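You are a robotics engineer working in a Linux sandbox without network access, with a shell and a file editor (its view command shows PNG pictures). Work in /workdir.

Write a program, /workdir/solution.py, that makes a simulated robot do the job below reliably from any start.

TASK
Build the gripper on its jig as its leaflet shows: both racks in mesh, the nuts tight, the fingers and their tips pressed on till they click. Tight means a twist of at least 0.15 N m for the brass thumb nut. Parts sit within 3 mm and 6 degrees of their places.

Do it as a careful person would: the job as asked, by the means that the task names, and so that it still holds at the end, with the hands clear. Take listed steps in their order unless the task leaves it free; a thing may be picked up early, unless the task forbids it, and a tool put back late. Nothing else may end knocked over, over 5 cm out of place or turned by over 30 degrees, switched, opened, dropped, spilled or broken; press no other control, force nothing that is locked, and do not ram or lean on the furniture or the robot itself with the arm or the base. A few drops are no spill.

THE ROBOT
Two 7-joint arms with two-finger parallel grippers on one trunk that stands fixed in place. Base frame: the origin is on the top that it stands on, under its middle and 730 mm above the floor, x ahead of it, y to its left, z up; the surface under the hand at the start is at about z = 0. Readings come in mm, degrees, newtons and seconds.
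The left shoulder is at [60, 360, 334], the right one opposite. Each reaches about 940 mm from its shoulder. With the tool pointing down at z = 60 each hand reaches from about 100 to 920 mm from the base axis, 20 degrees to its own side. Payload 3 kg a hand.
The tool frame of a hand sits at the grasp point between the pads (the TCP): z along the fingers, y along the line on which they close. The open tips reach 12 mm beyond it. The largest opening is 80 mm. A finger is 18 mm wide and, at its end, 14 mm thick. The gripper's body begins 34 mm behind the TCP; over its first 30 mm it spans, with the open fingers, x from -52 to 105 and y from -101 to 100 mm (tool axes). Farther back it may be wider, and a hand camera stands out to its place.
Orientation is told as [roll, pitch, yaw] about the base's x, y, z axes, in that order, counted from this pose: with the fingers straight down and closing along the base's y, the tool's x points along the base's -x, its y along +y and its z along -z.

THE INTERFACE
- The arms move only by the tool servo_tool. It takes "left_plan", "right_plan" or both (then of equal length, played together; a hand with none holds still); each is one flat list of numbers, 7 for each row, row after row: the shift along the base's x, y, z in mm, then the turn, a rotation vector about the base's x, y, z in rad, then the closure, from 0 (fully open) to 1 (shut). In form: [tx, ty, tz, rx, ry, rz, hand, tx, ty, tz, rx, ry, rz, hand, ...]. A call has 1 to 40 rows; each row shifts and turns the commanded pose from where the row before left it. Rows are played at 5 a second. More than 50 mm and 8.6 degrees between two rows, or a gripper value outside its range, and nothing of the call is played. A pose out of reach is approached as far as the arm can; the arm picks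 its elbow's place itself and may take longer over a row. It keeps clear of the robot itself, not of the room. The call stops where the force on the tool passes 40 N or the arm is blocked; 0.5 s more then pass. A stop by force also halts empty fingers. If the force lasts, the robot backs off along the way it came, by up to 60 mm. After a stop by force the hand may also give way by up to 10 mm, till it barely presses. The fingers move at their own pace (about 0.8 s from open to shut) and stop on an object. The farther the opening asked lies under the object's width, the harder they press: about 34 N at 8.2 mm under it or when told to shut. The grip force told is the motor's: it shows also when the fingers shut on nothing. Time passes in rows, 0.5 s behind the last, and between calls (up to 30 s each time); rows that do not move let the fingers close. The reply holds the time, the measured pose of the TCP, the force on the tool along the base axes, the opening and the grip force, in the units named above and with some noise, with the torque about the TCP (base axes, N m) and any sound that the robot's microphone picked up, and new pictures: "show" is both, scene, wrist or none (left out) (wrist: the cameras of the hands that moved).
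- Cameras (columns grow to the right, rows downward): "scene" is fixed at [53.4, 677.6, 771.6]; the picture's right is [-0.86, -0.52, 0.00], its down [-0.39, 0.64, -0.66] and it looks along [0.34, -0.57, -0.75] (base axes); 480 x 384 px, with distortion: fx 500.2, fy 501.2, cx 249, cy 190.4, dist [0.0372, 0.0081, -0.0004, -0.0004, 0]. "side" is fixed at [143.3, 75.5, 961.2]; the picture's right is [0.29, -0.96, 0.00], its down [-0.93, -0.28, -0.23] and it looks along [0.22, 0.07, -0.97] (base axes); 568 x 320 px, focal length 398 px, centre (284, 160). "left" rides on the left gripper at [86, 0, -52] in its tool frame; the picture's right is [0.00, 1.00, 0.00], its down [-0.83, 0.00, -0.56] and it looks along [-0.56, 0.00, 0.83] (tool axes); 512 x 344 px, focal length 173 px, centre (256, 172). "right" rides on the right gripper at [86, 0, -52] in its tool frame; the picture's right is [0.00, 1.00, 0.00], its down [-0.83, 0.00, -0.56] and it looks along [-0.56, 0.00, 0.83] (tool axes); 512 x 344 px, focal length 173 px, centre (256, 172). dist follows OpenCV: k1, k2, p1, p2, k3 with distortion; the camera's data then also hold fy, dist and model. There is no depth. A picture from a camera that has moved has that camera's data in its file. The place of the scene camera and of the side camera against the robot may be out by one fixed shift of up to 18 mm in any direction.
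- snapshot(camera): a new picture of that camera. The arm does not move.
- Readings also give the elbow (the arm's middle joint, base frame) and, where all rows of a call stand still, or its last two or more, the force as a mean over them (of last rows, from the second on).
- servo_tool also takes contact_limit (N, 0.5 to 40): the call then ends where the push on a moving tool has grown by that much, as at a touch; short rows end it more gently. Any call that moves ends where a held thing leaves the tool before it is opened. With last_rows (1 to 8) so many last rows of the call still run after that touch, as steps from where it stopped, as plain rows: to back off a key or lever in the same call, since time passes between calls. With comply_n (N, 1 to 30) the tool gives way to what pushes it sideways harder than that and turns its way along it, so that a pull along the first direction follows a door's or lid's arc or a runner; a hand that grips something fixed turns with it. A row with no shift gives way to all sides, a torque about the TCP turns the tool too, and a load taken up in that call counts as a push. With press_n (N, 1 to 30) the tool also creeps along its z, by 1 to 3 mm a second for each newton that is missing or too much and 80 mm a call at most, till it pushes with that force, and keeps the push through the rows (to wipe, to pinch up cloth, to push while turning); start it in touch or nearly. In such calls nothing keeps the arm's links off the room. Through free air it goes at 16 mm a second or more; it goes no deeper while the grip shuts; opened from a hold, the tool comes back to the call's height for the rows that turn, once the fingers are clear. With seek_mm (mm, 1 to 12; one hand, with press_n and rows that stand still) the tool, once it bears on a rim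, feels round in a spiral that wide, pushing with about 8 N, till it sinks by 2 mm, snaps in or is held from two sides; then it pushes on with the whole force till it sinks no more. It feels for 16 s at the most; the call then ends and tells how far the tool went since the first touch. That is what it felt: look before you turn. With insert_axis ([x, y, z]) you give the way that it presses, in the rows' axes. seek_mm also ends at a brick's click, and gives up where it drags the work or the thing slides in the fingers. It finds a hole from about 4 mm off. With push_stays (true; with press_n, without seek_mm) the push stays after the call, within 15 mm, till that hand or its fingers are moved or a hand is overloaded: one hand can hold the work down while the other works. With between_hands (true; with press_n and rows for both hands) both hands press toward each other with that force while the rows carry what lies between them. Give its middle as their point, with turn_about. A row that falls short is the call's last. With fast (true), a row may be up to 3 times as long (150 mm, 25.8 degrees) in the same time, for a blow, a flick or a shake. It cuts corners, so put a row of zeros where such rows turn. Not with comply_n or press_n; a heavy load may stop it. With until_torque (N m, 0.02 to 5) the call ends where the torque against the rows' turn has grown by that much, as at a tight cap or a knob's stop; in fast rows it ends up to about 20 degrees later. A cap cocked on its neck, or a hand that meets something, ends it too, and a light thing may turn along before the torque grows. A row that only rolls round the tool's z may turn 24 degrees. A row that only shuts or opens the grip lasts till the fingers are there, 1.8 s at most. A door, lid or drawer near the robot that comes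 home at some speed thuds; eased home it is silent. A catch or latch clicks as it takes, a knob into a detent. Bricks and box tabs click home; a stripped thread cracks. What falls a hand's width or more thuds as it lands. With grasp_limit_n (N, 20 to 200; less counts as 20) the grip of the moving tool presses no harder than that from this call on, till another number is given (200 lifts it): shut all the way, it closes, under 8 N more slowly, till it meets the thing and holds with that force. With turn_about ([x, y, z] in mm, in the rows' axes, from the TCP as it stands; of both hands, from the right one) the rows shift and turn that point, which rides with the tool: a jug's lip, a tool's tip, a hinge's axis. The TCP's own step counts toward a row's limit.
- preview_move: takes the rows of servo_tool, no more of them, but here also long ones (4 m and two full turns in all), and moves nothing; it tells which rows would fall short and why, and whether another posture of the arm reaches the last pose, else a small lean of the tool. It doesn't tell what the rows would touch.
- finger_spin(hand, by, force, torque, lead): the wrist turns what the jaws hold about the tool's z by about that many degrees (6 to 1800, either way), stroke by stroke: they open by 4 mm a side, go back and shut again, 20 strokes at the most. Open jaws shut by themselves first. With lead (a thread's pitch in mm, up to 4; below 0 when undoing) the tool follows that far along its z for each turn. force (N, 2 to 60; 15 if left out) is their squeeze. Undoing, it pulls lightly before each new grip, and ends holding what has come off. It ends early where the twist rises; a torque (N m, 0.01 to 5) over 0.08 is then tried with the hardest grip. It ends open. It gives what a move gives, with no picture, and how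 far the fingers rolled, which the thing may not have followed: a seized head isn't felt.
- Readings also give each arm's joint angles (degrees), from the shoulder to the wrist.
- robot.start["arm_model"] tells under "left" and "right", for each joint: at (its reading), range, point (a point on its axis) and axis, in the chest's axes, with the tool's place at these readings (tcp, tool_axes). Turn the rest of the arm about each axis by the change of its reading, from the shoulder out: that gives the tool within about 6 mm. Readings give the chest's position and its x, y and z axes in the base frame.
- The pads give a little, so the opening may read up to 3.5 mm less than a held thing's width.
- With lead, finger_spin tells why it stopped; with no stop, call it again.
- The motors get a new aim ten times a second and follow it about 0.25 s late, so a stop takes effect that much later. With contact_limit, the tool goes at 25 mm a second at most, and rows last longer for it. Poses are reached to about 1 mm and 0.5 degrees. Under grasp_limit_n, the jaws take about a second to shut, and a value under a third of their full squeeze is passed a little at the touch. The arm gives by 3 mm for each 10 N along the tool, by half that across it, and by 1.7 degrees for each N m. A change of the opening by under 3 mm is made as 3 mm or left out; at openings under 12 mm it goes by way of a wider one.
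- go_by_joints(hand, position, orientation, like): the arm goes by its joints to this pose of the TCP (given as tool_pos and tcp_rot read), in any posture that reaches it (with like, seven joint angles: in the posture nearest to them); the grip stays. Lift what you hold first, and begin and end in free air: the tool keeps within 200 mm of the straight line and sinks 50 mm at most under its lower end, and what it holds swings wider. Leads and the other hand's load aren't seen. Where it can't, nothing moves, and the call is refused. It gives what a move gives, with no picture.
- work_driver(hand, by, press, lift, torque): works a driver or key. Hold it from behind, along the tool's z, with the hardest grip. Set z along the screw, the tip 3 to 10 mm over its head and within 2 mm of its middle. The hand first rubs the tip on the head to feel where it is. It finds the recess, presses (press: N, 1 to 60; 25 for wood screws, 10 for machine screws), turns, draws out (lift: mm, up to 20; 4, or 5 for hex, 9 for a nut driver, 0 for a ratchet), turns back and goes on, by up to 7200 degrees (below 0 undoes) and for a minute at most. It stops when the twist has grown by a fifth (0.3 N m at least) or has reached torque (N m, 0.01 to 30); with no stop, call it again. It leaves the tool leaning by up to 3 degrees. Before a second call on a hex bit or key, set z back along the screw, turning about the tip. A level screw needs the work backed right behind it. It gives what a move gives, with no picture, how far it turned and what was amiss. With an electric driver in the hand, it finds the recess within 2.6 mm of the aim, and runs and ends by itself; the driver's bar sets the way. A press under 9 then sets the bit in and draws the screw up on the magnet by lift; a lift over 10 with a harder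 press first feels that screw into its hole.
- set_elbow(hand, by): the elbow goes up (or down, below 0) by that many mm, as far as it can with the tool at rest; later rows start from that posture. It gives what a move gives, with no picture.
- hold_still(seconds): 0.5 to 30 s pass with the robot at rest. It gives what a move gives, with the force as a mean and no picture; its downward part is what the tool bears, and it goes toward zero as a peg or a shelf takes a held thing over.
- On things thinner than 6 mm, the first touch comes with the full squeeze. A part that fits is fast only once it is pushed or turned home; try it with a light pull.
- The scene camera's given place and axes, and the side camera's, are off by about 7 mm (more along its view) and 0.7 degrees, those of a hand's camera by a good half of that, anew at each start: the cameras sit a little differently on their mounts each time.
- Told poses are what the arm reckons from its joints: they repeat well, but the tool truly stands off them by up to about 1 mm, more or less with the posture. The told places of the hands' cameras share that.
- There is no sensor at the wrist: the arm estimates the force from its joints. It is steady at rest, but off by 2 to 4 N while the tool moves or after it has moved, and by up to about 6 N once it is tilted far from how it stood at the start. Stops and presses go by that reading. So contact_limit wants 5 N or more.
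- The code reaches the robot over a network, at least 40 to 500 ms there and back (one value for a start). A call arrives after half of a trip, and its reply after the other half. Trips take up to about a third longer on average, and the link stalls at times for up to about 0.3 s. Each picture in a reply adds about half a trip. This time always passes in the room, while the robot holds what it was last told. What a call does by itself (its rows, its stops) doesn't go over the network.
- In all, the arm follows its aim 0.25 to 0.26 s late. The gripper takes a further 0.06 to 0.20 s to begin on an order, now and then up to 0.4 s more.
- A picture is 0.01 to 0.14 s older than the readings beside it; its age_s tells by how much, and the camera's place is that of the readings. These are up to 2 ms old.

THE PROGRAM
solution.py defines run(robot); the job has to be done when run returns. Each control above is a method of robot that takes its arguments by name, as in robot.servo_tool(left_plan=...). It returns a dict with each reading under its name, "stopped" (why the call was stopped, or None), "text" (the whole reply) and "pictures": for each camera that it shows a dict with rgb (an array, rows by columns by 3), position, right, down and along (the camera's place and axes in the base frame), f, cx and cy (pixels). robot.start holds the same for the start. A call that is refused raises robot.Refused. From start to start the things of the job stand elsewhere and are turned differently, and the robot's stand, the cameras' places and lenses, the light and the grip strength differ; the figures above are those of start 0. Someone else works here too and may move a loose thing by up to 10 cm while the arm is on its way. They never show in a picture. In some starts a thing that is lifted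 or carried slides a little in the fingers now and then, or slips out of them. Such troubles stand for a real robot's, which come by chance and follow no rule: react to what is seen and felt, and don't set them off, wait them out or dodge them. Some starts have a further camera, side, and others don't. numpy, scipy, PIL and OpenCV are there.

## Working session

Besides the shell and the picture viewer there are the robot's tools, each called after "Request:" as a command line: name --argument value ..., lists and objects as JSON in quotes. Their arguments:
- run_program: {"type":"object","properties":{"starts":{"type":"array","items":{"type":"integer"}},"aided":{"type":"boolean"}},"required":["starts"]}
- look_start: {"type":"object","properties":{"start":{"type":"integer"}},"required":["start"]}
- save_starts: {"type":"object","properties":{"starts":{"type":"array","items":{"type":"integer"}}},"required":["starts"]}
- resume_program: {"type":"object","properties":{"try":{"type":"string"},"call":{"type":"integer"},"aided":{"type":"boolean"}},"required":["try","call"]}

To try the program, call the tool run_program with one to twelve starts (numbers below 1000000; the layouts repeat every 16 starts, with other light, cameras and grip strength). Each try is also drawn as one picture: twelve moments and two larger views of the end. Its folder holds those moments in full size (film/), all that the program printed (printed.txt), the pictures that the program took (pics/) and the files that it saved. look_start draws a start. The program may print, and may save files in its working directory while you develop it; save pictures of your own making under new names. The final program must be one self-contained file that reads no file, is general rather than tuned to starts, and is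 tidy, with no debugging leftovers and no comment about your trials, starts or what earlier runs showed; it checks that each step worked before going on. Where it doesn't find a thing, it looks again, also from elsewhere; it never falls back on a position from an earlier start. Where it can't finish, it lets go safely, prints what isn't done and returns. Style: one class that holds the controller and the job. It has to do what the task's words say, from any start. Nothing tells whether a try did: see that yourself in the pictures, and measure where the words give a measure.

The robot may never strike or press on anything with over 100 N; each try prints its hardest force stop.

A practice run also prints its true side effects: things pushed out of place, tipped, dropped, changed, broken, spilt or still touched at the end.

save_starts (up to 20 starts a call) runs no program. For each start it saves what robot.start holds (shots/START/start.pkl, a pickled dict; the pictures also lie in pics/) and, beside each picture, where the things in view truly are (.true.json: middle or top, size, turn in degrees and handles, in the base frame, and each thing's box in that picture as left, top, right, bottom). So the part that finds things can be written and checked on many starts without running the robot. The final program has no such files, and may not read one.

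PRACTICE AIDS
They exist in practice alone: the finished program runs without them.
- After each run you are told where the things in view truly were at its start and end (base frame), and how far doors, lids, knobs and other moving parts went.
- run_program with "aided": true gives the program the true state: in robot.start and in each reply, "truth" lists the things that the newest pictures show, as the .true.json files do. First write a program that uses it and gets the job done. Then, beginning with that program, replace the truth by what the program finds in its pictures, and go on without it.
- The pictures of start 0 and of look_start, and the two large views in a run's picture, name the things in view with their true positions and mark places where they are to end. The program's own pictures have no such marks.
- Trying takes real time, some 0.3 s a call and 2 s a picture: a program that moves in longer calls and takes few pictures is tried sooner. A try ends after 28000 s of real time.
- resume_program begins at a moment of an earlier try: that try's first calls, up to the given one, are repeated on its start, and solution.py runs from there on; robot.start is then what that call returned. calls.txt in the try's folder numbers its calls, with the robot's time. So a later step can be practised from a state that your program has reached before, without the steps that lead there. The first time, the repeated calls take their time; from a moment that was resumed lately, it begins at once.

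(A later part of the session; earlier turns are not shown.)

```bash
cd /workdir/dev; cat c_vision.py c_search.py; cat x_debug.py x_drop.py; cat mkres.py y2.py s3.py; cat ../rep.sh
```

```text
# ---------------------------------------------------------------- pictures

def told_place(picture):
    u, _, vt = np.linalg.svd(np.array([picture['right'], picture['down'], picture['along']], float).T)
    return pose(picture['position'], u @ vt)


def make_view(picture, mount, tool, opening):
    """A hand camera's picture, with the hand's own fingers as things that hide the rest."""
    told, rgb = told_place(picture), np.asarray(picture['rgb'])
    hiders = [(JAW, tool @ turn(EZ, a) @ shift(0, opening / 2, 0)) for a in (0, 180)] + [(PALM, tool)]
    return SimpleNamespace(told=told, camera=told @ mount, tool=tool, f=float(picture['f']), rgb=rgb, hiders=hiders,
                           centre=np.array([picture['cx'], picture['cy']]) - 0.5,
                           image=cv2.GaussianBlur(np.sqrt(rgb.astype(np.float32) + 4), (0, 0), 0.5))


def project(view, points):
    local = apply(inverse(view.camera), points)
    return local[..., :2] / np.maximum(local[..., 2:], 1e-3) * view.f + view.centre


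def in_picture(view, pixels, border=4):
    size = np.array(view.rgb.shape[1::-1]) - 1
    return np.all((pixels > border) & (pixels < size - border), axis=-1)


def unhidden(view, points, hiders):
    eye = view.camera[:3, 3]
    seen = np.ones(len(points), bool)
    for b, p in hiders:
        rays = points - eye
        to_middle = apply(p, b.middle) - eye
        near = seen & (np.linalg.norm(np.cross(unit(rays), to_middle), axis=1) < b.radius)
        if near.any():
            hit = first_hit(b, apply(inverse(p), eye), rays[near] @ p[:3, :3])
            seen[near] = hit > 1 - 0.7 / np.linalg.norm(rays[near], axis=1)
    return seen


def visible_edges(b, p, view, hiders):
    """Points on the body's edges that the view shows: in space, in the picture, and the edge's normal there."""
    points, tangents = outline_of_rounds(b, apply(inverse(p), view.camera[:3, 3]))
    points, tangents = apply(p, np.r_[b.points, points]), np.r_[b.tangents, tangents] @ p[:3, :3].T
    pixels = project(view, points)
    keep = in_picture(view, pixels) & (np.abs(np.sum(unit(points - view.camera[:3, 3]) * tangents, axis=1)) < 0.96)
    keep[keep] = unhidden(view, points[keep], [*view.hiders, *hiders])
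    along = unit(project(view, points[keep] + 0.5 * tangents[keep]) - pixels[keep])
    return points[keep], pixels[keep], along[:, ::-1] * [-1, 1]


def sample(image, pixels, method=cv2.INTER_LINEAR):
    pixels = np.asarray(pixels, np.float32)
    return cv2.remap(image, pixels[..., 0], pixels[..., 1], method, borderMode=cv2.BORDER_REPLICATE)


def find_edges(view, pixels, normals, window):
    """For each pixel, how far along its normal the likeliest edge lies, and how clear that edge is (0 to 1)."""
    steps = np.arange(-window - 1, window + 1.01, 0.5)
    line = pixels[:, None] + steps[:, None] * normals[:, None]
    side = 0.8 * normals[:, None, ::-1] * [1, -1]
    left, middle, right = (sample(view.image, line + k * side, cv2.INTER_CUBIC) for k in (-1, 0, 1))
    profile = (left + middle + right) / 3
    slope = np.linalg.norm(profile[:, 2:] - profile[:, :-2], axis=2)
    askew = np.linalg.norm(left - right, axis=2)[:, 2:-2] / 1.6
    before, here, after = slope[:, :-2], slope[:, 1:-1], slope[:, 2:]
    clarity = np.clip((here - 1.2 * askew - 0.12) / 0.6, 0, 1) * (here >= after) * (here > before)
    merit = clarity * np.minimum(here, 3) ** 0.3 * np.exp(-0.5 * (steps[2:-2] / (0.6 * window)) ** 2)
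    at = np.arange(len(pixels)), merit.argmax(1)
    bend = np.minimum(before[at] - 2 * here[at] + after[at], -1e-6)
    return steps[2:-2][at[1]] + np.clip(0.25 * (before[at] - after[at]) / bend, -0.25, 0.25), clarity[at]


def edge_equations(group, p, view, window, hiders=()):
    """Rows that tie a step of a group's pose, and one of the camera's mount, to the offsets of the edges found."""
    bodies = [(b, p @ offset) for b, offset in group]
    points, pixels, normals = map(np.concatenate, zip(*(visible_edges(*one, view, [*bodies, *hiders]) for one in bodies)))
    if not len(points):
        return np.zeros((0, 12)), np.zeros(0), np.zeros(0)
    local = apply(inverse(view.camera), points)
    inner = np.c_[normals, -np.sum(normals * local[:, :2], axis=1) / local[:, 2]] * view.f / local[:, 2:]
    outer = inner @ view.camera[:3, :3].T
    rows = np.c_[outer, np.cross(points - p[:3, 3], outer), -inner, -np.cross(local, inner)]
    return (rows, *find_edges(view, pixels, normals, window))


def robust_step(equations, pull, offset, window, sway=0.35):
    """Least squares over views that each may stand `sway` mm off, with a prior `pull` towards `offset`."""
    step, slack = np.zeros(len(pull)), [np.zeros(3)] * len(equations)
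    for _ in range(5):
        normal, side, parts = pull.copy(), pull @ offset, []
        for (rows, offsets, clarity), s in zip(equations, slack):
            rows, moves = rows[:, :len(pull)], rows[:, :3]
            weight = 2 * clarity / (1 + ((offsets - rows @ step - moves @ s) / (0.27 * window)) ** 2)
            own = np.linalg.inv(moves.T @ (moves * weight[:, None]) + np.eye(3) / sway ** 2)
            shared, own_side = rows.T @ (moves * weight[:, None]), moves.T @ (weight * offsets)
            normal += rows.T @ (rows * weight[:, None]) - shared @ own @ shared.T
            side += rows.T @ (weight * offsets) - shared @ own @ own_side
            parts.append((own, shared, own_side))
        step = np.linalg.solve(normal, side)
        slack = [own @ (own_side - shared.T @ step) for own, shared, own_side in parts]
    return step


def agreement(equations, within=0.9):
    """The share of a body's visible edges that the pictures bear out."""
    found = np.concatenate([np.minimum(2 * clarity, 1) * (np.abs(offsets) < within) for _, offsets, clarity in equations])
    return found.sum() / (len(found) + 6)


def stiffness(spread, axes=np.eye(3)):
    """A prior for a pose step from its spreads along and about the given axes (mm, degrees)."""
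    frame = np.kron(np.eye(2), axes)
    return frame @ np.diag(np.r_[spread[:3], np.radians(spread[3:])] ** -2.0) @ frame.T


def fit_pose(group, start, views, pull, windows=(4, 3, 2, 1.5, 1.5), hiders=(), sway=0.3):
    """The pose near `start` at which the edges of a group of bodies lie on those of the pictures, and their agreement."""
    p = start
    for window in windows:
        equations = [edge_equations(group, p, view, window, hiders) for view in views]
        p = nudged(p, robust_step(equations, pull, difference(p, start), window, sway))
    return p, agreement([edge_equations(group, p, view, 1.5, hiders) for view in views])


def fit_mount(group, start, views, mount):
    """Fits a group's pose and the way the camera sits on the hand together. Returns both, and their agreement."""
    p, pull = start, block_diag(stiffness([8, 8, 1.5, 0.3, 0.3, 4]), stiffness([3, 3, 7, 0.4, 0.4, 0.4]))
    for window in (8, 6, 4, 3, 2, 1.5, 1.5, 1.5):
        for view in views:
            view.camera = view.told @ mount
        equations = [edge_equations(group, p, view, window) for view in views]
        step = robust_step(equations, pull, np.r_[difference(p, start), difference(mount, np.eye(4))], window)
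        p, mount = nudged(p, step[:6]), mount @ nudged(np.eye(4), step[6:])
    return p, mount, agreement(equations)


# ---------------------------------------------------------------- finding things on the green mat

LAYERS = np.arange(3.0, 64, 6)
COLOURS = ('any', 'red', 'orange', 'brass', 'dark', 'grey', 'cream')


def ramp(x, low, high):
    return np.clip((x - low) / (high - low), 0, 1)


def widened(heights, by):
    size = 2 * round(by / CELL) + 1
    return cv2.dilate(heights, cv2.getStructuringElement(cv2.MORPH_ELLIPSE, (size, size)))


def classify(view):
    """For each pixel: whether it shows the room at all, and how well it fits each of COLOURS ('any': not the mat)."""
    rgb = view.rgb.astype(np.float32) + 4
    green = (rgb[..., 1] > 1.12 * rgb[..., 0]) & (rgb[..., 1] > 1.02 * rgb[..., 2])
    red, light, blue = np.moveaxis(np.log(rgb / np.median(rgb[green] if green.any() else rgb[0], axis=0)), -1, 0)
    warm, cool = red - light, blue - light
    solid = np.maximum(ramp(np.hypot(warm - np.clip(0.2 * light, 0, 0.1), cool), 0.1, 0.2), ramp(light, -1.2, -1.6))
    plain = solid * ramp(warm, 0.7, 0.5) * ramp(cool, -0.2, -0.05)
    rows, columns = np.mgrid[2:rgb.shape[0]:4, 2:rgb.shape[1]:4]
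    far = apply(view.camera, np.c_[(np.c_[columns.ravel(), rows.ravel()] - view.centre) / view.f, np.ones(rows.size)] * 500)
    seen = cv2.erode(unhidden(view, far, view.hiders).reshape(rows.shape).astype(np.float32), np.ones((3, 3)))
    return np.dstack([solid, ramp(warm, 0.5, 0.8) * ramp(cool, -0.25, -0.05), ramp(warm, 0.6, 0.85) * ramp(cool, -0.05, -0.25),
                      ramp(warm, 0.95, 0.7) * ramp(cool, -0.1, -0.3), plain * ramp(light, 0.2, -0.3),
                      plain * ramp(light, -0.7, -0.1), plain * ramp(light, -0.8, -0.3) * ramp(cool - 0.4 * warm, 0.05, -0.03),
                      cv2.resize(seen, rgb.shape[1::-1], interpolation=cv2.INTER_NEAREST)]).astype(np.float32)


def make_volume(views, low, high):
    """What the views tell about the space over a piece of the bench: which of it is filled, and in what colour."""
    corner = MAP_CORNER + CELL * ((np.array(low, float) - MAP_CORNER) // CELL)
    shape = ((high - corner) // CELL).astype(int)
    spots = corner + CELL * (np.moveaxis(np.indices(shape), 0, -1) + 0.5)
    sums = np.zeros((len(LAYERS), *shape, len(COLOURS) + 1), np.float32)
    for view in views:
        classes = classify(view)
        classes[..., :-1] *= classes[..., -1:]
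        for layer, z in zip(sums, LAYERS):
            pixels = project(view, np.dstack([spots, np.full(shape, z)]))
            layer += sample(classes, np.clip(pixels, -9, 999)) * in_picture(view, pixels, 1)[..., None]
    count = sums[..., -1]
    filled = 1 - np.clip((count - sums[..., 0]) / np.maximum(0.3 * count, 0.9), 0, 1)
    shares = np.moveaxis(sums[..., :-1] / np.maximum(count, 0.5)[..., None], -1, 0)
    return SimpleNamespace(corner=corner, spots=spots, filled=filled, count=count, colour=dict(zip(COLOURS, filled * shares)))


def make_template(b, rest, coloured=None, spacing=2.5):
    """Points of the layers that the resting body's coloured piece fills, and points that would be seen to be empty."""
    hull = apply(rest, b.hull)
    across = [np.arange(a - 7, z + 7, spacing) for a, z in zip(hull.min(0)[:2], hull.max(0)[:2])]
    points = np.stack(np.meshgrid(*across, LAYERS[LAYERS < hull[:, 2].max() + 12]), axis=-1).reshape(-1, 3)
    local = apply(inverse(rest), points)
    depth = depth_outside(b, local)
    eyes = apply(inverse(rest), [(0, 0, 300), (170, 0, 280), (-170, 0, 280), (0, 170, 280), (0, -170, 280)])
    missed = sum(np.isinf(first_hit(b, eye, local - eye)) for eye in eyes)
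    chosen = [points[mask] for mask in (depth_outside(coloured or b, local) < -0.6, (depth > 1.5) & (depth < 7) & (missed >= 2))]
    return [some[np.random.default_rng(0).permutation(len(some))[:260]] for some in chosen]


def match(volume, template, colour, turns, spots):
    """How well the template fits at each of the spots when turned by each of the turns."""
    inside = volume.colour[colour]
    outside = (volume.filled + inside) / 2
    scores = np.zeros((len(turns), len(spots)), np.float32)
    for values, points, sign in ((inside, template[0], 1), (outside, template[1], -1)):
        for score, p in zip(scores, turns):
            cells = ((spots[:, None] + apply(p, points)[:, :2] - volume.corner) * (1 / CELL)).astype(np.int32)
            cells = np.clip(cells, 0, np.array(values.shape[1:]) - 1)
            score += sign * values[np.searchsorted(LAYERS, points[:, 2] - 1), cells[..., 0], cells[..., 1]].mean(1)
    return scores


def search(volume, template, colour, span, most):
    """The best few places for a template, well apart, as (score, pose)."""
    middle = template[0].mean(0) * [1, 1, 0]
    template = [points - middle for points in template]
    radius = np.linalg.norm(template[0][:, :2], axis=1).mean()
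    layers = np.searchsorted(LAYERS, template[0][:, 2] - 1)
    likely = np.tensordot(np.bincount(layers, minlength=len(LAYERS)) / len(layers), volume.colour[colour], 1)
    stride = int(np.clip(radius / 7, 1, 4))
    likely = cv2.GaussianBlur(likely, (0, 0), 0.4 * radius / CELL)[::stride, ::stride]
    spots = volume.spots[::stride, ::stride][likely > 0.2]
    spots = spots[np.argsort(-likely[likely > 0.2])[:6000]]
    turns = [turn(EZ, a) for a in np.arange(0, span, 12)]
    scores = match(volume, template, colour, turns, spots)
    found = []
    while len(found) < most and scores.size and scores.max() > 0.05:
        i, j = np.unravel_index(scores.argmax(), scores.shape)
        near = spots[j] + np.mgrid[-2:3, -2:3].reshape(2, -1).T * 0.6 * stride
        finer = [turn(EZ, a) @ turns[i] for a in ((0, -3, 3, -6, 6) if len(turns) > 1 else (0,))]
        fine = match(volume, template, colour, finer, near)
        k, n = np.unravel_index(fine.argmax(), fine.shape)
        found.append((fine.max(), shift(*near[n], 0) @ finer[k] @ shift(*-middle)))
        scores[:, np.linalg.norm(spots - spots[j], axis=1) < 1.5 * radius + 5] = 0
    return found


def find_leaflet(volume, views):
    """The pose of the leaflet's stand, from the edge on which its sloping face meets the mat."""
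    points = np.stack(np.meshgrid(np.arange(-19, 20, 2.0), np.arange(-232, 233, 8.0), LAYERS[0]), axis=-1).reshape(-1, 3)
    under = (points[:, 0] > 0) & (np.abs(points[:, 1]) < 210)
    fits = [fit_pose(LEAFLET.alone, place @ turn(EZ, a), views, stiffness([8, 20, 1, 0.3, 0.3, 3]), (6, 4, 3, 2), sway=1)
            for _, place in search(volume, [points[under], points[~under]], 'any', 1, 1) for a in (0, -2.5, 2.5)]
    return max(fits, key=lambda fit: fit[1])[0] if fits else None


def strange_heights(volume, known):
    """Heights of the small things on the mat that aren't on the map of known ones. Tape counts for nothing."""
    tape = cv2.morphologyEx(np.uint8(volume.colour['brass'][0] > 0.4), cv2.MORPH_OPEN, np.ones((25, 1)))
    strange = (volume.filled[0] > 0.5) & (widened(tape, 6) == 0) & (widened(known, 8) == 0)
    _, labels, boxes, _ = cv2.connectedComponentsWithStats(cv2.morphologyEx(np.uint8(strange), cv2.MORPH_OPEN, np.ones((5, 5))))
    small = (boxes[:, 2:4].max(1) * CELL < 150)[labels] & (labels > 0)
    return small * np.minimum(6 * np.cumprod(volume.filled > 0.5, axis=0).sum(0), 30)


def face_shade(view, p, hiders):
    """How bright the mouth of a fingertip's socket looks against its rim, if it lies at p; None if out of sight."""
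    mouth = [(x, y, 0) for x in (-2, 0, 2) for y in (-6, -3, 0, 3, 6)]
    rim = [(x, y, 0) for x in (-2, 0, 2) for y in (-10.9, 10.9)] + [(x, y, 0) for x in (-5.6, 5.6) for y in (-6, 0, 6)]
    points = apply(p, mouth + rim)
    pixels = project(view, points)
    if unit(p[:3, 3] - view.camera[:3, 3]) @ p[:3, 2] < 0.45 or not in_picture(view, pixels).all():
        return None
    if not unhidden(view, points, [*view.hiders, *hiders]).all():
        return None
    red = sample(view.rgb[..., 0].astype(np.float32), pixels[None])[0] + 4
    return np.median(red[:len(mouth)]) / np.median(red[len(mouth):])


def tooth_turn(views, p):
    """By how many degrees the pinion's teeth are turned against the pose p."""
    angles, radii = np.meshgrid(np.radians(np.arange(0, 360, 2)), (9, 10, 11))
    points = apply(p, np.dstack([radii * np.cos(angles), radii * np.sin(angles), np.full(radii.shape, 5)]))
    waves = 0
    for view in views:
        classes = sample(classify(view), project(view, points))
        waves += np.sum((classes[..., 0] - classes[..., 0].mean()) * classes[..., -1] * np.exp(10j * (angles - np.pi / 10)))
    return np.degrees(np.angle(waves)) / 10


# ================= DEBUG (development only)
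import pickle, time, traceback
np.set_printoptions(precision=1, suppress=True, linewidth=200)
LOG = open('log.txt', 'w')
CENTRE = {'motor': ('gear motor', (0, 0, 31.5)), 'housing': ('motor housing', (0, 0, 17.5)), 'guide': ('rack guide', (0, 0, 7)), 'pinion': ('brass pinion', (0, 0, 12)), 'cover': ('slotted cover', (0, 0, 3)), 'rack': ('toothed rack', (0, 0, 16)), 'nut': ('brass thumb nut', (0, 0, 8)), 'finger': ('gripper finger', (0, -8.8, 31)), 'tip': ('rubber fingertip', (0, 0, 11))}
def log(*a): print(*a, file=LOG, flush=True)
def d6(d): return np.r_[d[:3], np.degrees(d[3:])]
import re
def terse(text):
    lines = [l for l in text.split('\n') if l and not l.startswith(('left_', 'right_', 'chest', 'clock', 'Pictures', 'pictures', 'left joints', 'right joints', 'stops so far', '  left', '  right', 'truth'))]
    t = re.sub(r"(left|right) joints allow a turn[^\]]*\]|stops so far: \d+, the hardest at \d+ N|; the commanded[^\n]*", '', ' '.join(lines))
    return t.replace('the force on the tool changed by as much as was asked', 'touch').replace(' (left hand)', '').replace(' (right hand)', '').strip()
class Spy:
    def __init__(s, robot): s.r, s.start, s.Refused, s.n, s.truth, s.B = robot, robot.start, robot.Refused, 0, None, None
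    def __getattr__(s, name):
        def call(**k):
            s.n += 1
            r = getattr(s.r, name)(**k)
            if r.get('truth'): s.truth = r['truth']
            opts = {a: b for a, b in k.items() if 'plan' not in a and a not in ('insert_axis', 'hand', 'contact_limit')}
            extra = terse(r['text'])
            if name == 'preview_move':
                if 'fall short' in r['text']: log(f'   #{s.n} preview', r['text'][:110].replace('\n', ' '))
            elif name != 'snapshot' and (opts or extra) and not (extra.endswith('touch') and not opts):
                h = s.B.hand
                log(f'   #{s.n}', *opts.values(), 'z', r[h + '_tool_pos'][2], 'F', r[h + '_ft_force'], 'w', r[h + '_gripper_width'], '|', extra[:300])
            return r
        return call
G = GripperBuilder
def wrap(name, after):
    f = getattr(G, name)
    def g(self, *a, **k):
        before = {'held': self.held.pose.copy() if self.held else None, 'jig': self.built['jig'].pose.copy() if self.built else None, 'p': [getattr(x, 'pose', None) for x in a if isinstance(x, SimpleNamespace)]}
        r = f(self, *a, **k); after(self, r, before, *a, **k); return r
    setattr(G, name, g)
def vs_truth(B, kind, p):
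    T = [t for t in B.robot.truth or [] if t['name'] == CENTRE[kind.name][0]]
    if not T or p is None: return ''
    c = apply(p, CENTRE[kind.name][1]); t = min(T, key=lambda t: np.linalg.norm(c - t['centre']))
    return f"est-true {c - t['centre']} yaw {np.degrees(np.arctan2(p[1, 0], p[0, 0])):.1f}/{t['yaw']} tilt {np.degrees(np.arccos(p[2, 2].clip(-1, 1))):.1f}/{t['tilt']}"
NV = [0]
def dump(B, v, *_):
    v.n = NV[0]; NV[0] += 1
    pickle.dump({'rgb': v.rgb, 'told': v.told, 'camera': v.camera, 'tool': v.tool, 'f': v.f, 'centre': v.centre, 'opening': B.opening(), 'truth': B.robot.truth, 'hand': B.hand,
                 'things': [(getattr(getattr(t, 'kind', None), 'name', 'jig'), t.pose, t in B.built.values() if False else any(t is u for u in B.built.values())) for t in [*B.built.values(), *B.loose] if t.pose is not None],
                 'held': (B.held.part.kind.name, B.held.pose) if B.held else None}, open(f'view_{v.n:03d}.pkl', 'wb'))
wrap('look', dump)
_fit_pose = fit_pose
LAST = [0, 0]
def fit_pose(*a, **k):
    r = _fit_pose(*a, **k); LAST[:] = round(float(r[1]), 2), LAST[0]; return r
_fit_seated = fit_seated
def fit_seated(*a):
    r = _fit_seated(*a); LAST[0] = round(float(r[1]), 2); return r
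wrap('calibrate', lambda B, r, b: log('calibrate', B.hand, d6(difference(np.eye(4), B.mounts[B.hand])), 'jig', d6(difference(turn(EZ, 90), B.built['jig'].pose))))
wrap('survey', lambda B, r, b: log('survey missing', [p.kind.name for p in B.loose if p.pose is None], f'#{B.robot.n}'))
wrap('refit', lambda B, r, b, part, views: log('  refit', part.kind.name, f'v{views[-1].n}', d6(difference(b['p'][0], part.pose)), LAST[0], vs_truth(B, part.kind, part.pose)))
wrap('study', lambda B, r, b, part: b['p'][0] is not part.pose and log('  study', part.kind.name, f'v{NV[0] - 1}', vs_truth(B, part.kind, part.pose)))
wrap('take', lambda B, r, b, part, plan: r and log('  take', r, plan.hand, 'ROUGH' * plan.rough, 'lean', lean_of(B.tool()).round(), 'w', B.opening(), 'spot', [p[:2, 3].round() for p in plan.spots[:1]], f'#{B.robot.n}'))
wrap('refit_held', lambda B, r, b, view: log('  held', f'v{view.n}', d6(difference(b['held'], B.held.pose)), LAST[1], LAST[0], vs_truth(B, B.held.part.kind, view.tool @ B.held.pose)))
wrap('refit_assembly', lambda B, r, b, views, seat=None: seat and log('  assembly', d6(difference(B.jig_as_seen[B.hand], B.built['jig'].pose)), *(['seat', d6(difference(B.built['jig'].pose @ inverse(b['jig']) @ b['p'][0], seat.pose))] if seat is not B.built['jig'] else []), LAST[0]))
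wrap('sink', lambda B, r, b, place, *a: log('    sink', a, r, 'at', d6(difference(np.eye(4), inverse(place) @ B.tool() @ B.held.pose))))
wrap('push', lambda B, r, b, place, *a, **k: log('    push', a, 'at', d6(difference(np.eye(4), inverse(place) @ B.tool() @ B.held.pose))))
wrap('confirm', lambda B, r, b, part, seat, offset: log('  confirm', f'v{NV[0] - 1}', d6(difference(seat.pose @ offset, part.pose)), LAST[0], vs_truth(B, part.kind, part.pose)))
wrap('work_on', lambda B, r, b, name, *a: r and log('DONE', name, f"#{B.robot.n} t={B.reading['clock']} cpu={time.process_time():.0f}"))
wrap('find_again', lambda B, r, b: log('find_again missing', [p.kind.name for p in B.loose if p.pose is None], f'v{NV[0] - 1} #{B.robot.n}'))
wrap('tell_rest', lambda B, r, b, part: log('  rest', part.kind.name, part.pose[:3, 3].round(), part.pose[2, :3].round(2), vs_truth(B, part.kind, part.pose)))
wrap('free_arm', lambda B, r, b: abs(B.reading[B.hand + '_joint angles'][4]) > 90 and log('  FLIPPED', B.reading[B.hand + '_joint angles']))
wrap('lose', lambda B, r, b, part, point: log('  lose', part.kind.name, point.round(), 'from jig', (point - B.built['jig'].pose[:3, 3])[:2].round()))
wrap('set_down', lambda B, r, b, *a: log('  set_down', B.tool()[:3, 3].round(), f'#{B.robot.n}'))
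wrap('tighten', lambda B, r, b, *a: log('  tighten', r, f'#{B.robot.n}'))
wrap('centre_jaws', lambda B, r, b: log('centre', r, f'v{NV[0] - 1} #{B.robot.n}', [(d6(difference(np.eye(4), inverse(B.places()[n]) @ B.built[n].pose)), vs_truth(B, B.built[n].kind, B.built[n].pose)) for n in ('first rack', 'second rack')]))
_print = print
def print(*a, **k):
    _print(*a, **k)
    if not k: log('PRINT', *a, f'v{NV[0] - 1}', 'agreed', LAST[0])
_shade = face_shade
def face_shade(*a):
    r = _shade(*a); log('    shade', r); return r
def run(robot):
    spy = Spy(robot); spy.B = B = G(spy)
    try: B.build()
    except Exception: log(traceback.format_exc()); print(traceback.format_exc()[-500:])
import random
_travel = G.travel
DROPS = {}
def travel(self, goal, onward=(), opening=None):
    if not DROPS:
        random.seed(int(abs(self.robot.start['left_tool_pos'][0] * 10 + self.robot.start['pictures']['left']['rgb'].sum()) % 9973))
        DROPS.update({k: 1 for k in random.sample(['motor', 'pinion', 'rack', 'nut', 'finger', 'tip', 'guide', 'cover', 'pinion', 'rack', 'nut', 'tip'], 4)}); log('DROPS', DROPS)
    if self.held and DROPS.get(self.held.part.kind.name) and np.linalg.norm(goal[:2, 3] - self.aim[:2, 3]) > 60:
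        for corners in self.routes(goal, self.riders()):
            if self.in_reach(corners):
                DROPS[self.held.part.kind.name] = 0
                path = [p for a, b in zip([self.aim] + corners, corners[:-1]) for p in line(a, b, 30, 7)]
                far = [i for i, p in enumerate(path) if np.linalg.norm(p[:2, 3] - self.built['jig'].pose[:2, 3]) > 100]
                if not far: DROPS[self.held.part.kind.name] = 1; break
                self.play(path[:random.choice(far) + 1])
                log('DROP', self.held.part.kind.name, self.aim[:3, 3], 'jig', self.built['jig'].pose[:2, 3]); self.set_opening(self.held.width + 12); self.set_opening(0)
                break
    return _travel(self, goal, onward, opening)
G.travel = travel
# mkres.py RUN VIEW experiment.py : solution.py that restores the builder as it was at that view (its next step done if +) and runs experiment(B)
import subprocess,zlib,base64
from t6 import *
from sv2 import load
run,n,exp=sys.argv[1],int(sys.argv[2].rstrip('+')),sys.argv[3]
d=glob.glob(f'/workdir/runs/{run}*')[0]; cache=d+'/ground.pkl'
P=[pickle.load(open(f'{d}/view_{i:03d}.pkl','rb')) for i in range(n+1)]
mounts={p['hand']:inverse(p['told'])@p['camera'] for p in P}
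st=pickle.load(open(f"/workdir/shots/{int(d.split('start')[1])%16}/start.pkl",'rb'))
if not os.path.exists(cache):
    B=GripperBuilder(SimpleNamespace(start=st,Refused=Trouble)); vs=[load(run,i) for i in range(8)]
    for v in vs: v.camera=v.told@mounts['left']
    B.find_jig(vs); V=B.bench_volume(vs); B.find_parts(V,vs); B.map_bench(V,vs); pickle.dump((B.ground,B.mat),open(cache,'wb'))
ground,mat=pickle.load(open(cache,'rb'))
mounts={h:m for h,m in mounts.items() if not np.allclose(m,np.eye(4))}
start={k:st[k] for k in st if k not in('pictures','truth')}; start['pictures']={'left':{k:v for k,v in st['pictures']['left'].items() if k!='rgb'}}
state=dict(start=start,ground=ground,mat=mat,mounts=mounts,things=P[n]['things'],held=P[n]['held'],hand=P[n]['hand'],opening=P[n]['opening'],done=sys.argv[2].endswith('+'))
blob=base64.b64encode(zlib.compress(pickle.dumps(state))).decode()
subprocess.run(['./build.sh','e_motion.py','f_job.py','x_debug.py'])
open('../solution.py','a').write(f"\nBLOB='{blob}'\n"+open('x_resume.py').read()+open(exp).read())
def experiment(B):
    B.survey = lambda: None
    B.make_room = lambda: True
    work = B.work_on
    B.work_on = lambda name, *a: name in B.built or work(name, *a)
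    B.build()
from sv2 import *
for run in sys.argv[1:]:
    last=None
    for n in range(len(glob.glob(f'/workdir/runs/{run}*/view_*.pkl'))):
        v=load(run,n)
        if not v.truth: continue
        j=[p for k,p,b in v.things if k=='jig']
        if not j: continue
        j=j[0][:3,3]
        s=[(t['name'][-4:],round(t['centre'][0]-j[0]),round(t['centre'][1]-j[1]),int(t['centre'][2]),int(t['yaw']),t['tilt']) for t in v.truth if t['name'][-4:] in('rack','nion') and 70<t['centre'][2]<88 and np.linalg.norm(t['centre'][:2]-j[:2])<50]
        key=[(t['centre'],t['yaw']) for t in v.truth if t['name'][-4:] in('rack','nion') and 70<t['centre'][2]<88]
        if s and key!=last: print(run,n,v.held[0] if v.held else '-',*s)
        last=key
#!/bin/sh
# rep.sh RUNPREFIX : troubles of each run
for d in /workdir/runs/$1*; do echo "== $(basename $d) done $(grep -c ^DONE $d/log.txt) $(grep ^DONE $d/log.txt | tail -1 | grep -o 't=.*')"; grep -E "^(PRINT|DROP |Traceback|  lose|  rest|  FLIP|.*Error)|passed its limit|heard: pop|ROUGH|out of reach" $d/log.txt | sed 's/PRINT Trying again://; s/agreed//; s/  */ /g' | cut -c1-${W:-130} | uniq | head -${N:-16}; done
```

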